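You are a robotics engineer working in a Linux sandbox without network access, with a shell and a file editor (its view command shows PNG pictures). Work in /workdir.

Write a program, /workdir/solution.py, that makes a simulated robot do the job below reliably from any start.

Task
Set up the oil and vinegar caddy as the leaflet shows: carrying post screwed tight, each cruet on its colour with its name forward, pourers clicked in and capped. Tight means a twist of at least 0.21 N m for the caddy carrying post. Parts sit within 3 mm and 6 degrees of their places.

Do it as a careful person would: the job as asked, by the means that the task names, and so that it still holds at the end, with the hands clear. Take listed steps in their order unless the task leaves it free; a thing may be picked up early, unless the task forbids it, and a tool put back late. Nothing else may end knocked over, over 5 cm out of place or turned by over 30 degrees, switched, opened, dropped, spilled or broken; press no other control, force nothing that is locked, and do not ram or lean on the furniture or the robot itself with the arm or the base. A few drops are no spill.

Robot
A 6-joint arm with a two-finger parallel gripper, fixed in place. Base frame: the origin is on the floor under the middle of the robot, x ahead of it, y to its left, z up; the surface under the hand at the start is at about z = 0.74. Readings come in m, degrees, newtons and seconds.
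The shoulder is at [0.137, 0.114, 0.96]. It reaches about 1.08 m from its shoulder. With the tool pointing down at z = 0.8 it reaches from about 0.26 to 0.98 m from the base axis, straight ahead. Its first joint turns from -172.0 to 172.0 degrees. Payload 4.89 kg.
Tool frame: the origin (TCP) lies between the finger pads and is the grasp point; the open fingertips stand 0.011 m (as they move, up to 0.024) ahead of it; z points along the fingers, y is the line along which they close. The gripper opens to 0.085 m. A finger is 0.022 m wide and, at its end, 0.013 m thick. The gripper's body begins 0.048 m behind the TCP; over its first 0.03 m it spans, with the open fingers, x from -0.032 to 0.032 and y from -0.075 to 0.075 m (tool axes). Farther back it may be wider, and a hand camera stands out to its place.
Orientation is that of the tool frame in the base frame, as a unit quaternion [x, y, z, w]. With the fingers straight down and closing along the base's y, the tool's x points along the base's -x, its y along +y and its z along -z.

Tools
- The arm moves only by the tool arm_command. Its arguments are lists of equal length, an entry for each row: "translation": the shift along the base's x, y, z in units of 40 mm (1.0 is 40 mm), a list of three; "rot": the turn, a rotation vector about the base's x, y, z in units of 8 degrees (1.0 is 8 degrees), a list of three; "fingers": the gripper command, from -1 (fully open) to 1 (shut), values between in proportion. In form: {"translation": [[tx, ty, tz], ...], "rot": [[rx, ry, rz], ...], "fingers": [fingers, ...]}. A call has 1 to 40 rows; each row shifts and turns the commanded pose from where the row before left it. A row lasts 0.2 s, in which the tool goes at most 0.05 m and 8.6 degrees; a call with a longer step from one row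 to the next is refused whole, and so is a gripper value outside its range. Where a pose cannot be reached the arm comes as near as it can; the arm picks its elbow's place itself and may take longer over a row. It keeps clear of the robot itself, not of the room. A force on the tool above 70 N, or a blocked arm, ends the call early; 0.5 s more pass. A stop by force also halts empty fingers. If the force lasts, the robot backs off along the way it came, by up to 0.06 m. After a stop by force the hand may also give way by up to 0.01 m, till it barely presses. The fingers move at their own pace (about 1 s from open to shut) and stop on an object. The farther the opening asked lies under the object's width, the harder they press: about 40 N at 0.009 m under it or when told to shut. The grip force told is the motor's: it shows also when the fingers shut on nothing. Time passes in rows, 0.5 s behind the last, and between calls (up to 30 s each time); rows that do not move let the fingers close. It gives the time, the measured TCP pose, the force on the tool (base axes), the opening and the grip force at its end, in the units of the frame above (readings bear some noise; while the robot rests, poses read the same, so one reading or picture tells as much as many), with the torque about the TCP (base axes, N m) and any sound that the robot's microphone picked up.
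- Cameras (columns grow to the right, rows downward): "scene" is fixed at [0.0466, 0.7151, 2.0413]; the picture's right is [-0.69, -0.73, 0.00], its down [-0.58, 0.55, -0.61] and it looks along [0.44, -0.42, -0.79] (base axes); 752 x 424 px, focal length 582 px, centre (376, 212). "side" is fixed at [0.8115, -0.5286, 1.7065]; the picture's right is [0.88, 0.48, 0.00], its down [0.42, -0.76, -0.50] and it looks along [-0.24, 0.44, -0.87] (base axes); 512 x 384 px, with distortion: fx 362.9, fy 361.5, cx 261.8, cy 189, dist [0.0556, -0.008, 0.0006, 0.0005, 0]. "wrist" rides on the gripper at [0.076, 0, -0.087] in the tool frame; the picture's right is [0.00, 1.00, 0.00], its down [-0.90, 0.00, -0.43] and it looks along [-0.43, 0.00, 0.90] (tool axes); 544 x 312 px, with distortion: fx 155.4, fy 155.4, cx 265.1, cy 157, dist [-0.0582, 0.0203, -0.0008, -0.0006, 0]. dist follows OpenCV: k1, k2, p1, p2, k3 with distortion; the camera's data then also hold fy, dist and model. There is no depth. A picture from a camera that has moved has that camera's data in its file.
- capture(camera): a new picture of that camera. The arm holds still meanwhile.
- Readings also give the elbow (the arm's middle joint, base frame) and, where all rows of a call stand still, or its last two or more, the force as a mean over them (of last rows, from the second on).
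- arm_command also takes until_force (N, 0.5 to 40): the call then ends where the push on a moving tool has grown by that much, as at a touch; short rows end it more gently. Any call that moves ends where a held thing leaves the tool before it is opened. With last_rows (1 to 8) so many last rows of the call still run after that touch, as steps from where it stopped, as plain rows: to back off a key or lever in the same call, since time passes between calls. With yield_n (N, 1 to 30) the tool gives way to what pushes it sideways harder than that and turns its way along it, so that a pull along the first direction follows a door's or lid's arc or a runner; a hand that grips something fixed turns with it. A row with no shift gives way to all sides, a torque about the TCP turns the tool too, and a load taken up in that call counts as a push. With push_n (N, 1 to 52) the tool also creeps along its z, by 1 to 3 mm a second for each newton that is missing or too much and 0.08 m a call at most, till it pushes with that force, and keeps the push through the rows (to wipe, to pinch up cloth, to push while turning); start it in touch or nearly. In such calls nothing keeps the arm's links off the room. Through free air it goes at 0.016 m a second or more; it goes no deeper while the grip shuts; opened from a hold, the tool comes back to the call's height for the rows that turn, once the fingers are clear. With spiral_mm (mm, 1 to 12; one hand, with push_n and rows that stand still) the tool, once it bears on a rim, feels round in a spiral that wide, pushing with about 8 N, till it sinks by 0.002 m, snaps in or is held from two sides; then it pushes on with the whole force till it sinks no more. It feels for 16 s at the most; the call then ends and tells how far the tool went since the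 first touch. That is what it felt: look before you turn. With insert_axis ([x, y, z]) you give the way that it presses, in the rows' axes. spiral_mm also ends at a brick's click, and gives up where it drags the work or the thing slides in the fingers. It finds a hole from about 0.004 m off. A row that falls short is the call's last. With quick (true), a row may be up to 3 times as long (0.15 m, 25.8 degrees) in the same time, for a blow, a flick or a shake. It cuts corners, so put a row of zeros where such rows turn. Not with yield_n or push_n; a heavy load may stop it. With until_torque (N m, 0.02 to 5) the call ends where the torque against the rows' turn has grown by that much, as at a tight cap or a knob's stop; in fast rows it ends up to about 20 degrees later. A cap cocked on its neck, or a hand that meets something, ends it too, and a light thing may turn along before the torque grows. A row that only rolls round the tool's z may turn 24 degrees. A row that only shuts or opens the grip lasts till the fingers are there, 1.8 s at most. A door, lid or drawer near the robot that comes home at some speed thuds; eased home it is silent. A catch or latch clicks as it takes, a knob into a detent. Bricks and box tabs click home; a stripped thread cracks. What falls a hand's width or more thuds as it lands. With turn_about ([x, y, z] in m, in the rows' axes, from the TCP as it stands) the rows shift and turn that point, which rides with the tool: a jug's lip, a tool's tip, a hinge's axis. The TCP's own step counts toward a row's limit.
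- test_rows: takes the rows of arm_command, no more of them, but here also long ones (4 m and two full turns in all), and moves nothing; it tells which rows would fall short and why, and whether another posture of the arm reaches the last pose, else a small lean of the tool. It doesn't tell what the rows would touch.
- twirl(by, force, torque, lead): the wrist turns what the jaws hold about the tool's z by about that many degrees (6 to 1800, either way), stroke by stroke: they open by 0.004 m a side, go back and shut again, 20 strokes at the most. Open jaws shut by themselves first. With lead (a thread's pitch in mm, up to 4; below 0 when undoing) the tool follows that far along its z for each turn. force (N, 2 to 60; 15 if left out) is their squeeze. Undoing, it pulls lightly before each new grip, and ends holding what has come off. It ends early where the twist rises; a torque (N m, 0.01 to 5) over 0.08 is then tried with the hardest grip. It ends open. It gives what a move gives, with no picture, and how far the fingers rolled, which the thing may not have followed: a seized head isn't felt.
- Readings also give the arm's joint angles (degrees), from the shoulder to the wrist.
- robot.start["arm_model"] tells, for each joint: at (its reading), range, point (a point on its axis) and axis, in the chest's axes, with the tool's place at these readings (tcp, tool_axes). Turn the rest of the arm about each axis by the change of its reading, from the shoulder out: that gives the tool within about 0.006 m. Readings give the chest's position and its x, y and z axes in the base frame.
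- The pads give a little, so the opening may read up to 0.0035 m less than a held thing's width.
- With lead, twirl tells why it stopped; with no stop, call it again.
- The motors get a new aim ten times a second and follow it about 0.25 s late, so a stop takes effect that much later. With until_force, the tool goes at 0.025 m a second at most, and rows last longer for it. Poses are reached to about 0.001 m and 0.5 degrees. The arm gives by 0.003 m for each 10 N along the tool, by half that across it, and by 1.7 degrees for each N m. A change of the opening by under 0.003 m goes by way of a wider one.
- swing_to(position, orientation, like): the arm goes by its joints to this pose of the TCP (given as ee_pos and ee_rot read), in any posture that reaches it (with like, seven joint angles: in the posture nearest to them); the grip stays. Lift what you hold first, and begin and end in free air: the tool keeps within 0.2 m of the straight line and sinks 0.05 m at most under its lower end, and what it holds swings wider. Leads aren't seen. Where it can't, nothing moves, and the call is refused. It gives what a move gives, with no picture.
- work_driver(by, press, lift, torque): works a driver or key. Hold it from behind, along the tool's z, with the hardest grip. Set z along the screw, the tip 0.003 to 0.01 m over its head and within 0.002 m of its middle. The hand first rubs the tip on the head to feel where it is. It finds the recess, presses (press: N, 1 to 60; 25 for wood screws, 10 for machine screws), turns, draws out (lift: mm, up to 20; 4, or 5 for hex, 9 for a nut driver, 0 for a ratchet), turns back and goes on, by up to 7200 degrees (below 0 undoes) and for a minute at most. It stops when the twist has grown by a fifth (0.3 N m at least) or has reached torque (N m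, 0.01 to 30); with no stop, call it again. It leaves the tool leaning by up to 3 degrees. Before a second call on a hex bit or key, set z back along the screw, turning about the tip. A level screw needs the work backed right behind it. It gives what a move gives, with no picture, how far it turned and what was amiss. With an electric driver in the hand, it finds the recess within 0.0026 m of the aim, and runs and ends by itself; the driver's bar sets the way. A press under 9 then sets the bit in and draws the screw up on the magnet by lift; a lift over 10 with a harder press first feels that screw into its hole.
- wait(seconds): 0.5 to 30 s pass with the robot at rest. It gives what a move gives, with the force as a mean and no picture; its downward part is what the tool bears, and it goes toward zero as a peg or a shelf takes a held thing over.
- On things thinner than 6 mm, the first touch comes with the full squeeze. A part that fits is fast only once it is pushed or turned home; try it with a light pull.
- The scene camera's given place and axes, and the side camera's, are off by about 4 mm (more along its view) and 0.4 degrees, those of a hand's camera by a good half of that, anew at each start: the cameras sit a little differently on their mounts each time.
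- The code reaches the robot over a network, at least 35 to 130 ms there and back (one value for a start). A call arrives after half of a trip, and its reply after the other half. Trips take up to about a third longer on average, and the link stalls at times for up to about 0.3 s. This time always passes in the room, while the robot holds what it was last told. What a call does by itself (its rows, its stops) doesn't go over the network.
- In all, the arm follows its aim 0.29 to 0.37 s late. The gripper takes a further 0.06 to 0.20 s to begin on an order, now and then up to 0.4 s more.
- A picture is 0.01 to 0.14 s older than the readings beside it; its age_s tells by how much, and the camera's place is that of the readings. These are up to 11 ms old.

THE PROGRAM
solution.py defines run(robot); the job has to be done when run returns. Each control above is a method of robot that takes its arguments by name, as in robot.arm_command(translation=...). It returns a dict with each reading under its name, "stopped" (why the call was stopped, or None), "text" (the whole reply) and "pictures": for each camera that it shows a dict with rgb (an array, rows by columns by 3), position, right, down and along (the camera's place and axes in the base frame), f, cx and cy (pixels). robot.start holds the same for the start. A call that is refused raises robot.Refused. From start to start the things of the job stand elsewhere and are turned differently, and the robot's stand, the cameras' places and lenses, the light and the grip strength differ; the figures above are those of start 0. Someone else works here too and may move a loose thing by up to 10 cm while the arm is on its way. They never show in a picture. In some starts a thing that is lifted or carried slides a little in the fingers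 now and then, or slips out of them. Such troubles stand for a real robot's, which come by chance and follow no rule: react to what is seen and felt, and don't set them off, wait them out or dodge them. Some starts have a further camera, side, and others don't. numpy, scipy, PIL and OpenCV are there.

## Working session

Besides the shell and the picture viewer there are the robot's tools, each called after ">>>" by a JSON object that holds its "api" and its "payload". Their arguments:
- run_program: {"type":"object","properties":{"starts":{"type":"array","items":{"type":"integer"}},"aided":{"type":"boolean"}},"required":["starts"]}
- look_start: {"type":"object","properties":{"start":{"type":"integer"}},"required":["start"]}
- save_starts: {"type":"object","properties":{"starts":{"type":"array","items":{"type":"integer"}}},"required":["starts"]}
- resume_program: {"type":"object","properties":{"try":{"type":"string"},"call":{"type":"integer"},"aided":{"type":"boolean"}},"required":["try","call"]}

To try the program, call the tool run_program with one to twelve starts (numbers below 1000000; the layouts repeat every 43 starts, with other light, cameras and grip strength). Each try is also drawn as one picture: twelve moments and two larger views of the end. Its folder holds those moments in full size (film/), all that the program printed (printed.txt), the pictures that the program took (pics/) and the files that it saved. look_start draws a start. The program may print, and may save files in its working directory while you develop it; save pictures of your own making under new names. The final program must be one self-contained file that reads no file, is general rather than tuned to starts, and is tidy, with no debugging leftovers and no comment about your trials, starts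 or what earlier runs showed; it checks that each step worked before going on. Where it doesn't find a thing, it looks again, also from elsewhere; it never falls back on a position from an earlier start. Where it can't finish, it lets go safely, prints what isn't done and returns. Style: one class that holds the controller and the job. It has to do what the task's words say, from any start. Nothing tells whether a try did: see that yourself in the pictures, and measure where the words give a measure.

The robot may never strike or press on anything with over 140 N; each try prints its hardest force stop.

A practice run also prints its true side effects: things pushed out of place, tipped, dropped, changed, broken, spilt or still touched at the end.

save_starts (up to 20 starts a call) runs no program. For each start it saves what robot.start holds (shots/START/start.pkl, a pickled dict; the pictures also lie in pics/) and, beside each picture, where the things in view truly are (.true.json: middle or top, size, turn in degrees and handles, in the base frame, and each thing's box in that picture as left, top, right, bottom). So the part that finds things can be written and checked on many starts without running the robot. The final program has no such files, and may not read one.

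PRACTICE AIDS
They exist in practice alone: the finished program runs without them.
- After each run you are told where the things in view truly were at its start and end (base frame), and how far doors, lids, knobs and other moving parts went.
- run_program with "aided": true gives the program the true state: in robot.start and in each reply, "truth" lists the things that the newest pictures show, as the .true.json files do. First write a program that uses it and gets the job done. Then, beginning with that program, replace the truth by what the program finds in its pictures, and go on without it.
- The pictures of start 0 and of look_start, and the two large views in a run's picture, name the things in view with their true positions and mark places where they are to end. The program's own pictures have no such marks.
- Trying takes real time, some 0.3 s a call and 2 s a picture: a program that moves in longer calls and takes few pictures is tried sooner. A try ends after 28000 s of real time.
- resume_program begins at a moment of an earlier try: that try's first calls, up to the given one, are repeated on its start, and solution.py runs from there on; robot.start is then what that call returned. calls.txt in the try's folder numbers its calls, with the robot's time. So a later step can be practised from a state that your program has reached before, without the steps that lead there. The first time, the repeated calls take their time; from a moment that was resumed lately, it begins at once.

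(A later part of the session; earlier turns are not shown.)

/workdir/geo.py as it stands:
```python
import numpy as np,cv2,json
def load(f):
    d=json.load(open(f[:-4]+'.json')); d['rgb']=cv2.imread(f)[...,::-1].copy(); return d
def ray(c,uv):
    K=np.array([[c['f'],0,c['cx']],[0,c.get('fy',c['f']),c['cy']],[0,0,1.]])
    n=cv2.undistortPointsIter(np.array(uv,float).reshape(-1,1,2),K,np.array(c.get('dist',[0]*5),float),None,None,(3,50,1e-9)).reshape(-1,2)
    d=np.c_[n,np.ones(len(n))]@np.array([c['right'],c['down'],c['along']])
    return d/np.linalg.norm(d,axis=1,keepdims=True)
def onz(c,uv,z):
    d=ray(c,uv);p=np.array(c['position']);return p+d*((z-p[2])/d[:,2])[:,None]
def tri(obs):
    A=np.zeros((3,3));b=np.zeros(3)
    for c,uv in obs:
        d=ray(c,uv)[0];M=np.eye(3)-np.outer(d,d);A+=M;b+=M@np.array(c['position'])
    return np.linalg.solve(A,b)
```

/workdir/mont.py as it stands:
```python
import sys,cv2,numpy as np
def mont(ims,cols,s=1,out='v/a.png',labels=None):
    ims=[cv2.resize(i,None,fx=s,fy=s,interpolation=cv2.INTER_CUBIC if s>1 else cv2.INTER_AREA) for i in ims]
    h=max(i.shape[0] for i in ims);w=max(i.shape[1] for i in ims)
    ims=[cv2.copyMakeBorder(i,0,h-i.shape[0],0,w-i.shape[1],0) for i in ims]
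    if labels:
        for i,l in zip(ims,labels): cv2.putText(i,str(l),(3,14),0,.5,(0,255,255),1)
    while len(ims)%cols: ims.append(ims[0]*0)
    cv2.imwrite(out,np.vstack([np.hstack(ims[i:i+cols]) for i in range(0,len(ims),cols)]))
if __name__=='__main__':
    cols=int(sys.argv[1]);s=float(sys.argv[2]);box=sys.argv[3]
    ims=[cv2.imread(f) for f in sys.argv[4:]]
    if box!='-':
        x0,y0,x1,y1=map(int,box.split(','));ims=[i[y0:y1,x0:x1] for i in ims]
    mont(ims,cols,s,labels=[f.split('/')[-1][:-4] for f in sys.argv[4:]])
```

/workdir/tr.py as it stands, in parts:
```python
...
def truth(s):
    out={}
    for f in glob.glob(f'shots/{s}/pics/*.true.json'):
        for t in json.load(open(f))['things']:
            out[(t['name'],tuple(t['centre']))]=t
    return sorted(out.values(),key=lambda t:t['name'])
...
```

View /workdir/v/a.png

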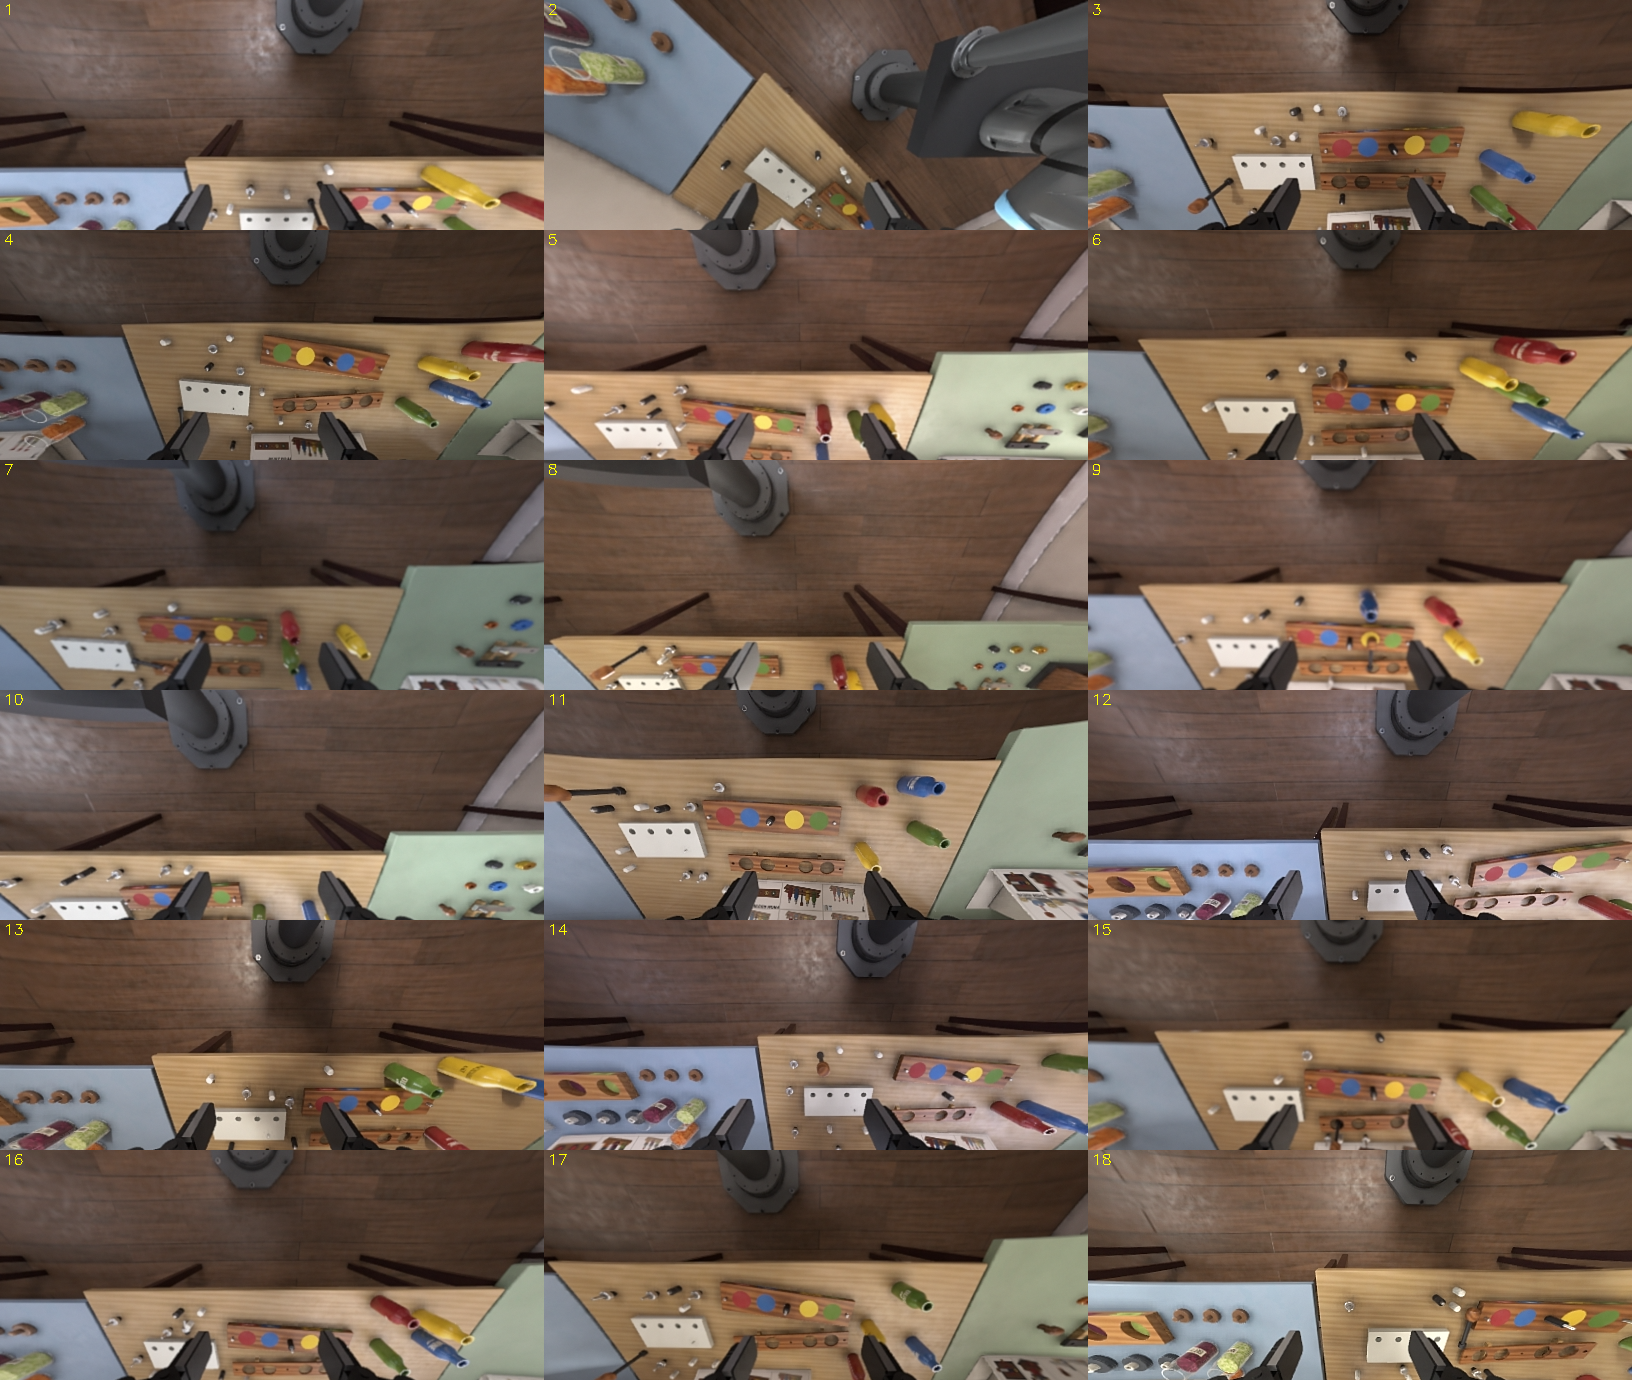

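```bash
cd /workdir; cat > lib.py <<'E'
import numpy as np, time, pickle
from scipy.spatial.transform import Rotation as Rot
D=Rot.from_quat([0,1,0,0])
def ori(yaw,pitch=0): return Rot.from_euler('z',yaw,degrees=True)*Rot.from_euler('y',-pitch,degrees=True)*D
CAM=np.array([.076,0,-.087])
class Arm:
    def __init__(s,robot):
        s.rb=robot; s.r=robot.start; s.f=-1 if s.r['finger_force']<5 else 1; s.sync(); s.log=open('log.txt','w'); s.shots=[]
    def P(s,*a): print(*a,file=s.log,flush=True)
    def pose(s): return np.array(s.r['ee_pos']),Rot.from_quat(s.r['ee_rot'])
    def sync(s): s.p,s.R=s.pose()
    def show(s,tag):
        r=s.r;p,R=s.pose()
        extra=[l for l in r['text'].split('\n') if l.split(':')[0] not in('time','ee_pos','ee_rot','force','wrist_torque','gripper_width','finger_force','joint angles','elbow','chest position','chest axes',"joints allow a turn about the tool's z of",'truth')]
        s.P(tag,'t',r['time'],r['ee_pos'],'e',np.round((p-s.p)*1000,1),np.round((R*s.R.inv()).as_rotvec(degrees=True),2),'F',r['force'],'T',r['wrist_torque'],'w',r['gripper_width'],r['finger_force'],r['stopped'] or '',' | '.join(extra)[:400])
    def move(s,p=None,R=None,f=None,v=.035,w=7,rest=1,tag='move',**kw):
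        p=s.p if p is None else np.array(p,float); R=s.R if R is None else R
        if f is not None: s.f=f
        d=p-s.p; o=(R*s.R.inv()).as_rotvec(degrees=True)
        n=min(int(max(np.linalg.norm(d)/v,np.linalg.norm(o)/w))+1,40-rest)
        s.r=s.rb.arm_command(translation=[list(d/n/.04)]*n+[[0,0,0]]*rest,rot=[list(o/n/8)]*n+[[0,0,0]]*rest,fingers=[s.f]*(n+rest),**kw)
        s.p,s.R=p,R; s.show(tag)
        if s.r['stopped'] or 'push_n' in kw or 'yield_n' in kw: s.sync()
        return s.r
    def by(s,d,**kw): return s.move(s.p+np.array(d),**kw)
    def fix(s,p,n=2):
        for i in range(n):
            e=np.array(p)-s.pose()[0]
            if np.linalg.norm(e)<.0002: break
            s.by(e,tag='fix')
    def grip(s,width): return s.move(f=float(np.clip(1-2*width/.085,-1,1)),tag='grip',rest=1)
    def wait(s,t=.5): s.r=s.rb.wait(seconds=t); s.show('wait'); return s.r
    def call(s,name,**kw): s.r=getattr(s.rb,name)(**kw); s.show(name); s.sync(); return s.r
    def shot(s,tag='',cam='wrist'):
        r=s.rb.capture(camera=cam); c=dict(r['pictures'][cam]); c['tag']=tag; c['ee_pos']=s.r['ee_pos']; c['ee_rot']=s.r['ee_rot']; c['truth']=r.get('truth'); c['w']=s.r['gripper_width']
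        s.shots.append(c); pickle.dump(s.shots,open('shots.pkl','wb')); return r
    def cam_at(s,c,yaw,pitch,**kw):
        R=ori(yaw,pitch); return s.move(np.array(c)-R.apply(CAM),R,**kw)
E
cat > solution.py <<'E'
import sys; sys.path.insert(0,'/workdir')
from lib import *
def run(robot):
    a=Arm(robot)
    a.move([.55,-.2,.95],D); a.wait(); a.wait()
    for d in ([.0003,0,0],[.0003,0,0],[-.0003,0,0],[-.0003,0,0],[0,.0005,0],[0,-.0005,0],[0,0,.0005],[0,0,-.0005],[.02,0,0],[-.02,0,0],[0,.02,0],[0,-.02,0],[0,0,-.02]):
        a.by(d); 
    a.wait()
    a.cam_at([.46,-.128,.88],0,52)
    for c,tag in [([.465,-.128,.785],'cap'),([.47,-.248,.785],'cap2'),([.51,-.347,.795],'pourer'),([.50,-.347,.785],'pourer'),([.47,-.096,.80],'pillar'),([.525,-.09,.80],'pillar'),([.47,-.04,.80],'pin'),([.45,-.04,.88],'pin')]:
        a.cam_at(c,0,52); a.wait(); a.shot(tag)
    a.cam_at([.45,.123,.88],0,52); a.cam_at([.46,.123,.82],0,52); a.wait(); a.shot('stud')
    a.cam_at([.42,.123,.88],0,52)
    a.cam_at([.42,.456,.90],0,52); a.cam_at([.42,.456,.86],0,52);a.wait(); a.shot('cruet')
    a.cam_at([.46,.456,.91],0,52);a.wait(); a.shot('cruet')
    a.cam_at([.5,.456,1.05],0,0); a.cam_at([.545,.456,.975],0,0);a.wait(); a.shot('cruet top')
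    a.cam_at([.6,.2,1.05],0,0)
    a.cam_at([.63,.207,.80+.1],0,40); a.cam_at([.63,.17,.80],0,52); a.wait(); a.shot('rail')
    a.cam_at([.6,.17,1.0],0,40);a.cam_at([.6,-.234,1.0],0,40); a.cam_at([.64,-.234,.85],0,40); a.wait(); a.shot('post')
    a.cam_at([.68,-.14,.9],0,45);a.cam_at([.67,-.13,.80],0,52); a.wait(); r=a.shot('holder pin')
    a.P(r.get('truth'))
    a.cam_at([.6,-.13,1.0],0,0)
E
```

```text
(no output)
```

>>> {"api": "run_program", "payload": {"starts": [0], "aided": true}}

```text
start 0: the program ran to its end; ended at 84 s after 73 calls; force stops 0; side effects: none; picture: runs/005_start0/film.png
truly, at the start (base frame, m): cruet caddy base middle [0.544, 0.123, 0.776], turned 89.0 degrees; black caddy pillar middle [0.587, -0.096, 0.76], turned -129.0 degrees; black caddy pillar middle [0.818, -0.177, 0.76], turned -151.0 degrees; caddy guard rail middle [0.734, 0.207, 0.757], turned -91.0 degrees; green cruet middle [0.728, 0.55, 0.801], turned -105.0 degrees; white dust cap middle [0.529, -0.128, 0.754], turned -2.0 degrees; yellow cruet middle [0.545, 0.456, 0.801], turned 4.0 degrees; white dust cap middle [0.91, -0.321, 0.754], turned -85.0 degrees; blue cruet middle [0.647, 0.506, 0.801], turned 22.0 degrees; white dust cap middle [0.511, -0.248, 0.754], turned -173.0 degrees; red cruet middle [0.658, 0.349, 0.801], turned -5.0 degrees; white dust cap middle [0.689, -0.021, 0.754], turned 61.0 degrees; caddy carrying post middle [0.774, -0.234, 0.804], turned 161.0 degrees; steel pourer middle [0.569, -0.347, 0.764], turned -150.0 degrees; steel pourer middle [0.882, -0.232, 0.764], turned 109.0 degrees; steel pourer middle [0.65, -0.341, 0.764], turned -171.0 degrees
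truly, at the end (base frame, m): cruet caddy base middle [0.544, 0.123, 0.776], turned 89.0 degrees; black caddy pillar middle [0.587, -0.096, 0.76], turned -129.0 degrees; black caddy pillar middle [0.818, -0.177, 0.76], turned -151.0 degrees; caddy guard rail middle [0.734, 0.207, 0.757], turned -91.0 degrees; green cruet middle [0.728, 0.55, 0.801], turned -105.0 degrees; white dust cap middle [0.529, -0.128, 0.754], turned -2.0 degrees; yellow cruet middle [0.545, 0.456, 0.801], turned 4.0 degrees; white dust cap middle [0.91, -0.321, 0.754], turned -85.0 degrees; blue cruet middle [0.647, 0.506, 0.801], turned 22.0 degrees; white dust cap middle [0.511, -0.248, 0.754], turned -173.0 degrees; red cruet middle [0.658, 0.349, 0.801], turned -5.0 degrees; white dust cap middle [0.689, -0.021, 0.754], turned 61.0 degrees; caddy carrying post middle [0.777, -0.163, 0.753], turned 178.0 degrees; steel pourer middle [0.569, -0.347, 0.764], turned -150.0 degrees; steel pourer middle [0.882, -0.232, 0.764], turned 109.0 degrees; steel pourer middle [0.65, -0.341, 0.764], turned -171.0 degrees
```

```bash
cd /workdir; head -24 runs/005_start0/log.txt | cut -c1-130; tail -2 runs/005_start0/log.txt | cut -c1-500; python3 -c "
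import pickle
from mont import mont
S=pickle.load(open('runs/005_start0/shots.pkl','rb'))
mont([s['rgb'][:230,130:410,::-1] for s in S],4,1.6,labels=[f'{i} '+s['tag'] for i,s in enumerate(S)])"
```

```text
move t 1.9 [0.5517, -0.2017, 0.9496] e [ 1.7 -1.7 -0.4] [0. 0. 0.] F [1.1, 0.2, -0.4] T [0.04, 0.02, 0.01] w 0.085 0.0  
wait t 2.9 [0.5519, -0.2017, 0.9497] e [ 1.9 -1.7 -0.3] [0. 0. 0.] F [0.0, -0.1, -0.8] T [-0.02, 0.04, 0.01] w 0.085 0.1  mean for
wait t 4.0 [0.5519, -0.2017, 0.9497] e [ 1.9 -1.7 -0.3] [0. 0. 0.] F [0.6, 0.6, 0.2] T [0.0, 0.0, 0.02] w 0.085 0.1  mean force: [
move t 5.0 [0.5518, -0.2016, 0.9497] e [ 1.5 -1.6 -0.3] [0. 0. 0.] F [-0.1, 0.1, -0.1] T [-0.04, 0.02, -0.01] w 0.085 0.0  
move t 6.1 [0.5518, -0.2017, 0.9497] e [ 1.2 -1.7 -0.3] [0. 0. 0.] F [-0.6, 0.0, 0.0] T [0.0, -0.02, 0.01] w 0.085 0.0  
move t 7.2 [0.5511, -0.2008, 0.9499] e [ 0.8 -0.8 -0.1] [0. 0. 0.] F [1.3, 0.2, 0.4] T [0.0, -0.02, 0.03] w 0.085 0.1  
move t 8.3 [0.5504, -0.2004, 0.9498] e [ 0.4 -0.4 -0.2] [0. 0. 0.] F [0.7, 0.6, -0.7] T [-0.02, 0.01, 0.01] w 0.085 0.0  
move t 9.3 [0.5504, -0.2004, 0.9498] e [ 0.4 -0.9 -0.2] [0. 0. 0.] F [0.5, 0.8, 0.4] T [0.01, -0.02, -0.02] w 0.085 0.0  
move t 10.4 [0.5498, -0.201, 0.9509] e [-0.2 -1.   0.9] [0. 0. 0.] F [-0.6, 0.5, 0.2] T [0.0, -0.03, 0.0] w 0.085 0.2  
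move t 11.5 [0.5498, -0.201, 0.9509] e [-0.2 -1.   0.4] [0. 0. 0.] F [0.3, 0.7, -0.8] T [-0.01, 0.01, 0.03] w 0.085 0.1  
move t 12.6 [0.5504, -0.2001, 0.95] e [ 0.4 -0.1  0. ] [0. 0. 0.] F [-0.8, -0.4, 0.2] T [0.02, 0.01, 0.05] w 0.085 0.1  
move t 13.7 [0.5693, -0.1997, 0.9501] e [-0.7  0.3  0.1] [0. 0. 0.] F [1.5, 0.3, 0.8] T [0.0, -0.02, 0.02] w 0.085 0.1  
move t 14.7 [0.5505, -0.2001, 0.9498] e [ 0.5 -0.1 -0.2] [0. 0. 0.] F [0.9, -0.2, 0.1] T [0.0, 0.02, 0.01] w 0.085 0.1  
move t 15.8 [0.5495, -0.1795, 0.9506] e [-0.5  0.5  0.6] [0. 0. 0.] F [-0.6, 0.1, -0.6] T [-0.01, -0.03, 0.0] w 0.085 0.1  
move t 16.9 [0.5491, -0.199, 0.9499] e [-0.9  1.  -0.1] [0.   0.   0.11] F [0.3, 0.4, -0.2] T [-0.02, -0.04, -0.02] w 0.085 0.0  
move t 17.9 [0.5493, -0.1991, 0.9299] e [-0.7  0.9 -0.1] [0. 0. 0.] F [0.1, 0.1, 0.7] T [-0.02, 0.03, -0.03] w 0.085 0.1  
wait t 19.0 [0.5493, -0.1991, 0.93] e [-0.7  0.9  0. ] [0. 0. 0.] F [0.2, -0.3, 0.2] T [0.02, -0.01, 0.04] w 0.085 0.0  mean force
move t 21.7 [0.5755, -0.1282, 0.8858] e [ 0.2 -0.2 -0.5] [0.   0.05 0.26] F [0.4, -0.1, 0.6] T [0.0, -0.05, 0.02] w 0.085 0.1  
move t 23.2 [0.5775, -0.1278, 0.791] e [-2.8  0.2 -0.3] [0.05 0.05 0.15] F [-0.8, 0.4, 0.6] T [0.01, 0.01, -0.02] w 0.085 0.1  
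wait t 24.2 [0.5775, -0.1278, 0.7912] e [-2.8  0.2 -0.1] [0.05 0.05 0.15] F [0.6, -0.6, 1.1] T [0.01, 0.02, 0.0] w 0.085 0.1  mean
move t 25.9 [0.5862, -0.2467, 0.79] e [ 0.9  1.3 -1.3] [0.05 0.05 0.15] F [1.0, -0.1, 0.1] T [-0.05, -0.01, 0.01] w 0.085 0.0  
wait t 27.0 [0.5861, -0.2467, 0.7901] e [ 0.8  1.3 -1.2] [0.05 0.05 0.15] F [-0.2, -0.3, 0.4] T [0.0, 0.0, -0.02] w 0.085 0.1  mea
move t 28.7 [0.6248, -0.3497, 0.8029] e [-0.5 -2.7  1.6] [0.05 0.05 0.15] F [0.0, 1.0, 0.6] T [-0.01, 0.04, -0.02] w 0.085 0.1  
wait t 29.8 [0.6249, -0.3495, 0.8029] e [-0.4 -2.5  1.6] [0.05 0.05 0.15] F [-0.3, 0.2, -1.0] T [-0.01, -0.01, 0.03] w 0.085 0.1  
[{'name': 'cruet caddy base', 'centre': [0.544, 0.123, 0.776], 'size': [0.37, 0.082, 0.072], 'yaw': 89.0, 'tilt': 0, 'foot_top_z': [0.74, 0.812]}, {'name': 'black caddy pillar', 'centre': [0.587, -0.096, 0.76], 'size': [0.018, 0.018, 0.04], 'yaw': -129.0, 'tilt': 0, 'foot_top_z': [0.74, 0.78]}, {'name': 'black caddy pillar', 'centre': [0.818, -0.177, 0.76], 'size': [0.018, 0.018, 0.04], 'yaw': -151.0, 'tilt': 0, 'foot_top_z': [0.74, 0.78]}, {'name': 'caddy guard rail', 'centre': [0.734, 0.207, 0
move t 83.9 [0.676, -0.1307, 0.9104] e [ 0.  -0.7 -2.6] [ 0.11 -0.11  0.11] F [1.1, -0.3, -1.1] T [0.0, 0.0, 0.0] w 0.085 0.1  
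```

View /workdir/v/a.png

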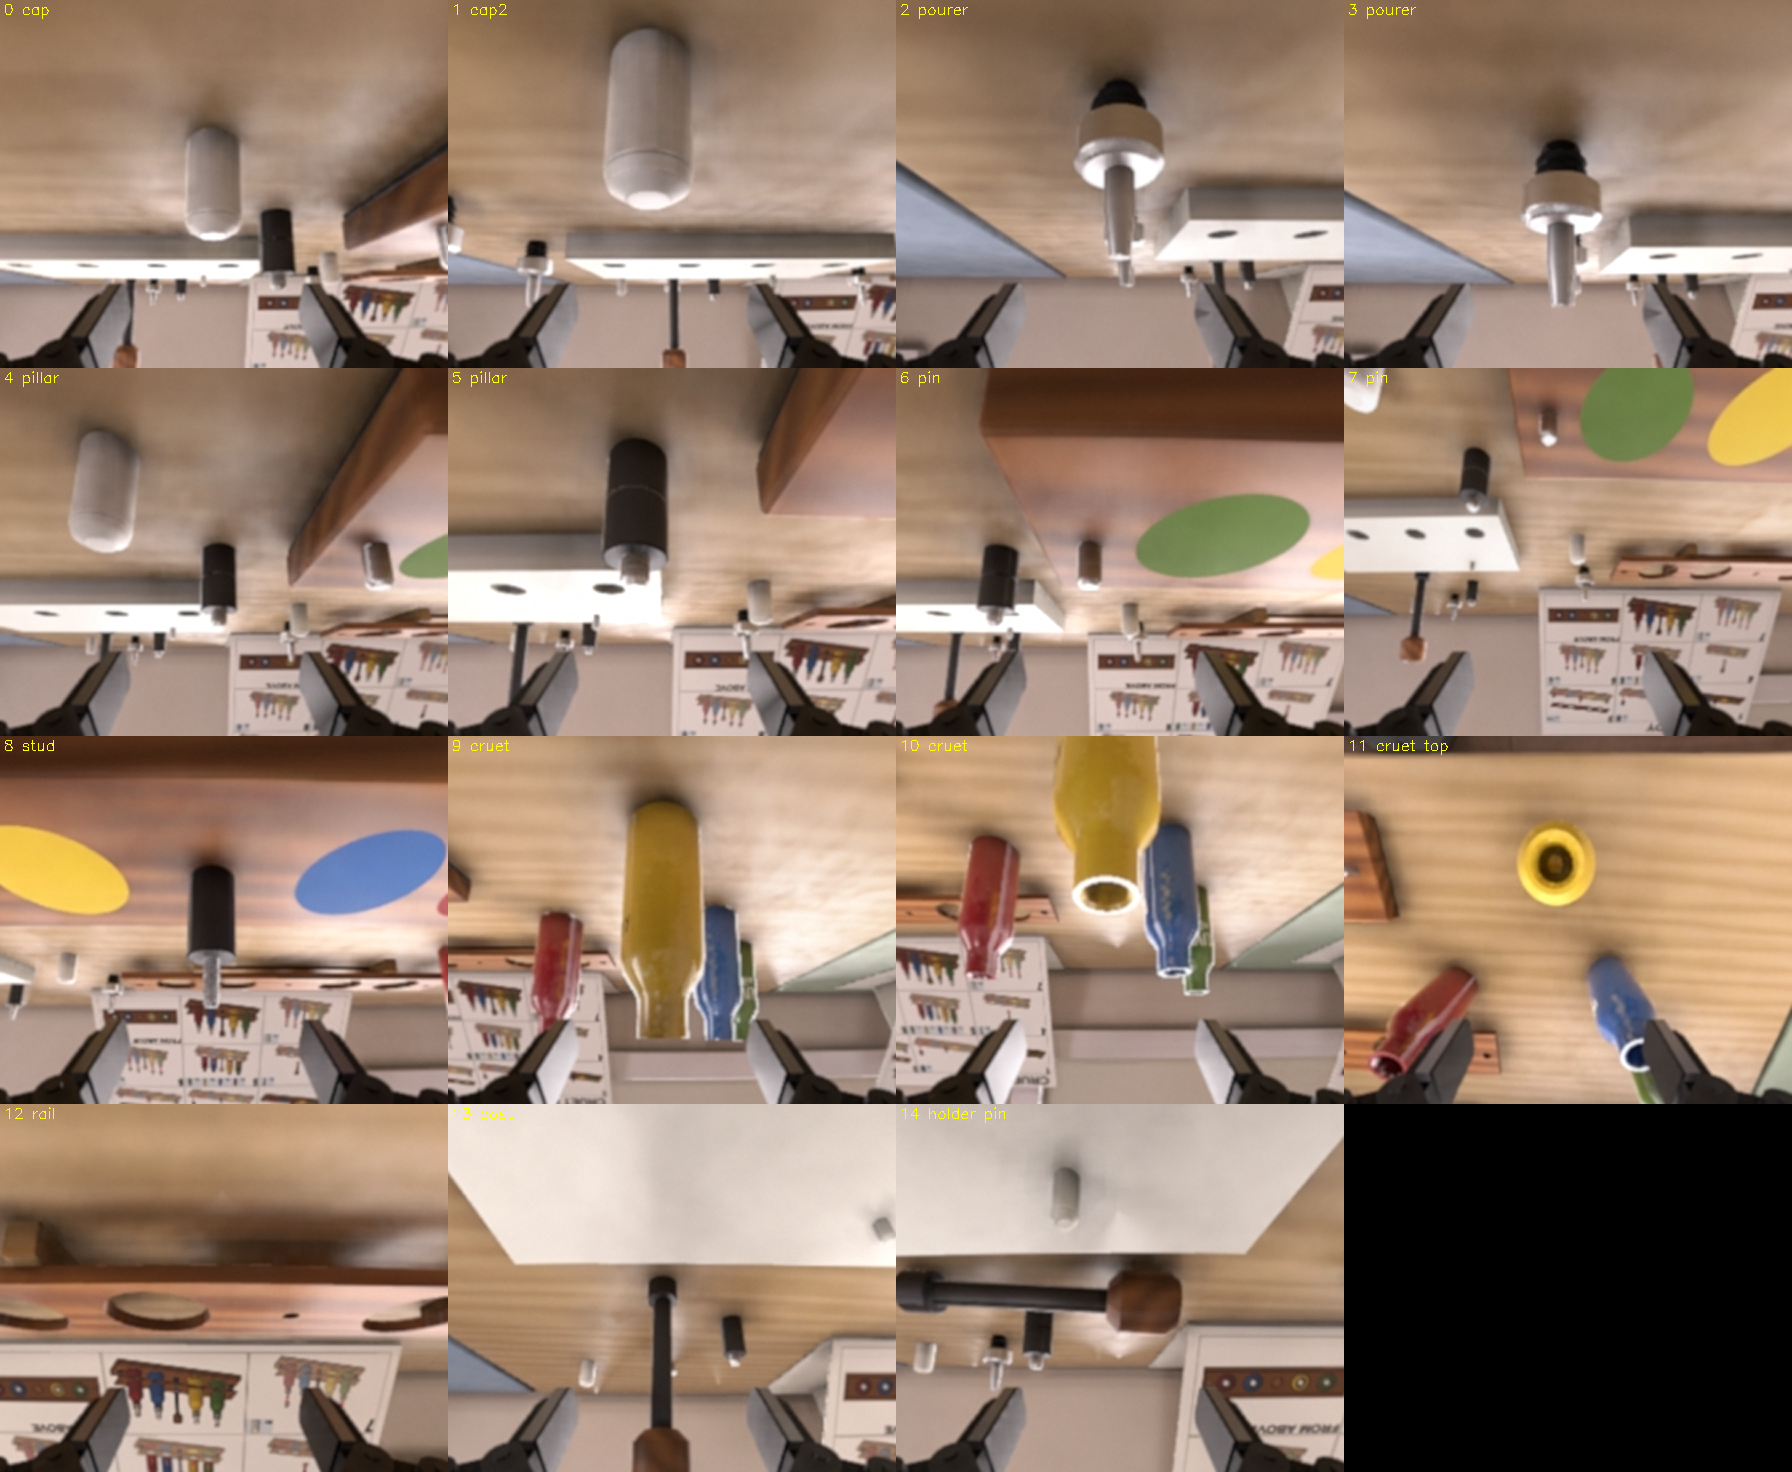

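```bash
cd /workdir; cat >> geo.py <<'E'
def proj(c,P):
    P=np.asarray(P,float); q=(P-np.array(c['position']))@np.array([c['right'],c['down'],c['along']]).T
    z=np.maximum(q[...,2],1e-3); x=q[...,0]/z;y=q[...,1]/z; k=c.get('dist',[0]*5); r=x*x+y*y
    g=1+k[0]*r+k[1]*r*r
    return np.stack([c['f']*(x*g+2*k[2]*x*y+k[3]*(r+2*x*x))+c['cx'],c.get('fy',c['f'])*(y*g+k[2]*(r+2*y*y)+2*k[3]*x*y)+c['cy']],-1)
def samp(c,P,im=None):
    uv=proj(c,P).astype(np.float32); return cv2.remap(c['rgb'] if im is None else im,uv[...,0],uv[...,1],cv2.INTER_CUBIC)
E
cat > t3.py <<'E'
from geo import *; from tr import *; from mont import mont
ims=[];L=[0,1,2,5,9,11,16,17,22,24,29,30]
for s in L:
    c=load(f'shots/{s}/pics/000_scene.png'); a=np.radians(-44 if s==2 else 0)
    X,Y=np.meshgrid(np.arange(1.25,.35,-.003),np.arange(.85,-.65,-.003),indexing='ij')
    P=np.stack([X*np.cos(a)-Y*np.sin(a),X*np.sin(a)+Y*np.cos(a),X*0+.745],-1)
    im=samp(c,P)[...,::-1].copy()
    for x in np.arange(.4,1.25,.1): cv2.line(im,(0,int((1.25-x)/.003)),(8,int((1.25-x)/.003)),(0,255,0))
    ims.append(im)
mont(ims,3,1,labels=L)
far=[]
for s in range(32):
    T=truth(s)
    for t in T:
        r=np.hypot(*t['centre'][:2])
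        if r>.97: far.append((round(r,3),s,t['name'][6:12],t['centre'][:2]))
    C=np.array([t['centre'][:2] for t in T[:] if t['size'][0]<.1]); d=np.linalg.norm(C[:,None]-C[None],axis=2)+np.eye(len(C))
    print(s,round(d.min(),3),end='; ')
print(sorted(far)[::-1])
E
python3 t3.py
```

```text
0 0.066; 1 0.052; 2 0.037; 3 0.046; 4 0.056; 5 0.047; 6 0.044; 7 0.048; 8 0.052; 9 0.055; 10 0.061; 11 0.059; 12 0.045; 13 0.051; 14 0.057; 15 0.067; 16 0.016; 17 0.055; 18 0.04; 19 0.056; 20 0.04; 21 0.051; 22 0.051; 23 0.057; 24 0.06; 25 0.051; 26 0.018; 27 0.055; 28 0.039; 29 0.042; 30 0.038; 31 0.059; [(np.float64(1.066), 31, 'dust c', [1.049, -0.189]), (np.float64(1.052), 22, 'dust c', [0.99, -0.357]), (np.float64(1.052), 9, 'cruet', [0.986, 0.366]), (np.float64(1.052), 5, 'dust c', [1.051, -0.04]), (np.float64(1.05), 31, 'dust c', [0.973, -0.395]), (np.float64(1.03), 25, 'cruet', [0.86, 0.566]), (np.float64(1.017), 22, 'pourer', [0.94, -0.388]), (np.float64(1.006), 8, 'dust c', [0.984, -0.209]), (np.float64(1.005), 8, 'caddy ', [0.96, -0.296]), (np.float64(1.002), 6, 'pourer', [0.975, -0.23]), (np.float64(1.0), 12, 'pourer', [0.966, -0.257]), (np.float64(0.997), 12, 'dust c', [0.99, -0.114]), (np.float64(0.995), 9, 'dust c', [0.914, -0.393]), (np.float64(0.995), 3, 'dust c', [0.975, -0.197]), (np.float64(0.992), 3, 'uet', [0.886, 0.446]), (np.float64(0.989), 1, 'pourer', [0.97, -0.194]), (np.float64(0.981), 16, 'dust c', [0.924, -0.33]), (np.float64(0.974), 3, 'pourer', [0.883, -0.412])]
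```

View /workdir/v/a.png

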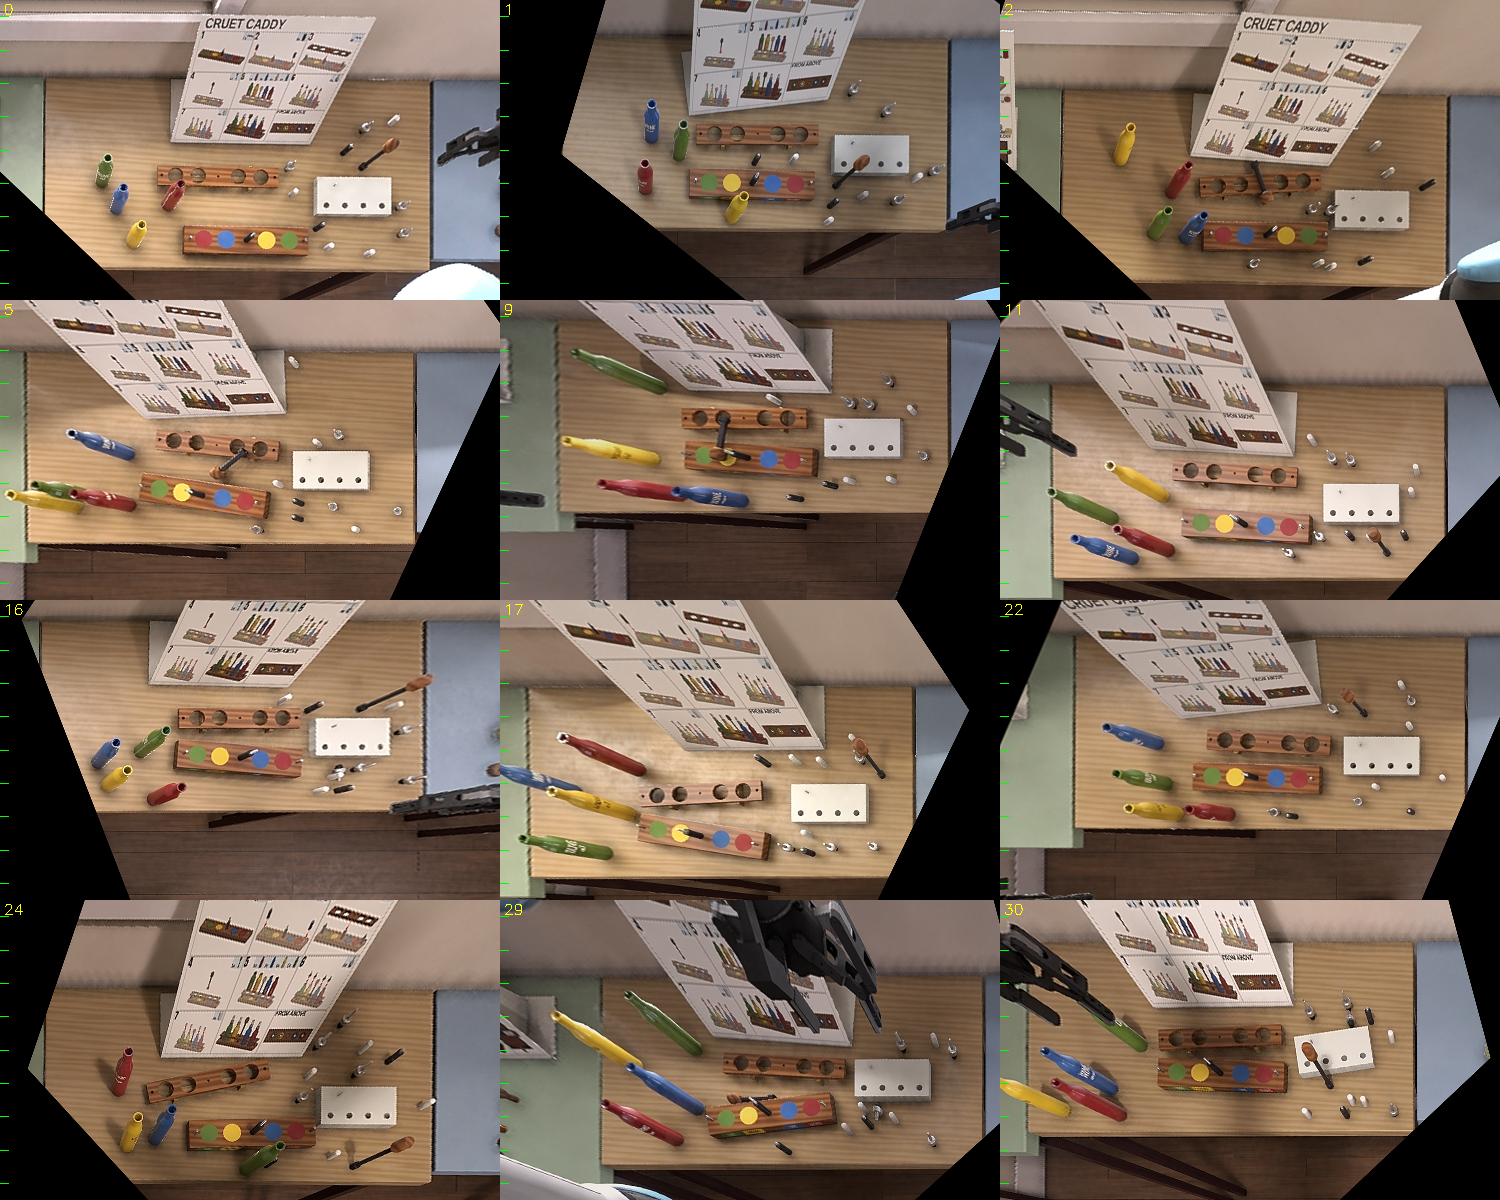

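```bash
cd /workdir; cat > solution.py <<'E'
import sys; sys.path.insert(0,'/workdir')
from lib import *
def run(robot):
    t0=time.time()
    a=Arm(robot); T=robot.start['truth']
    a.shots=[dict(c,tag=k,truth=T) for k,c in robot.start['pictures'].items()]
    b=[t for t in T if 'base' in t['name']][0]; B=np.array(b['centre'][:2]); h=b['yaw']+90
    if np.cos(np.radians(h))*B[0]+np.sin(np.radians(h))*B[1]<0: h+=180
    h=(h+180)%360-180
    V=np.array([np.cos(np.radians(h)),np.sin(np.radians(h))]);U=np.array([-V[1],V[0]])
    st={'yaw':0}
    def view(xy,z,yaw,pitch,tag):
        R=ori(yaw,pitch); p=np.r_[xy,z]-R.apply(CAM); r=np.hypot(*p[:2]); lim=.93+(.003*pitch if abs(yaw-h)<45 else -.002*pitch)
        if r>lim: p[:2]*=lim/r
        j1=np.degrees(np.arctan2(p[1],p[0])-np.arcsin(.16/np.hypot(*p[:2])))
        y=j1+(yaw-j1+180)%360-180
        if abs(y-j1)>160: y=j1+np.sign(y-j1)*160; R=ori(y,pitch)
        if abs(y-st['yaw'])>150: a.move((a.p+p)/2,ori((y+st['yaw'])/2,0),v=.045,w=8)
        st['yaw']=y
        a.move(p,R,v=.045,w=8); a.shot(tag)
    a.move(np.r_[B-.05*V,1.02],ori(h),v=.045,w=8); st['yaw']=h
    for yaw,pitch,d,z in [(0,0,.03,1.0),(0,35,.15,.95),(80,0,.03,1.0),(150,0,.03,1.0),(-90,0,.03,1.0)]:
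        y=np.radians(h+yaw); view(B-d*np.array([np.cos(y),np.sin(y)]),z,h+yaw,pitch,'cal')
    us=np.linspace(-.51,.51,7)
    for u in us[::-1]: view(B+u*U-.10*V,1.03,h,0,'A')
    for u in us: view(B+u*U+.10*V,1.0,h,22,'B')
    for t in T:
        if 'cruet' in t['name'] and 'base' not in t['name']:
            y=t['yaw']+90; n=np.array([np.cos(np.radians(y)),np.sin(np.radians(y))]); c=np.array(t['centre'][:2])
            if (c-.15*n-B)@V>.24: continue
            view(c-.12*n,.98,y,12,t['name'])
    a.P('real',time.time()-t0,t0)
E
```

```text
(no output)
```

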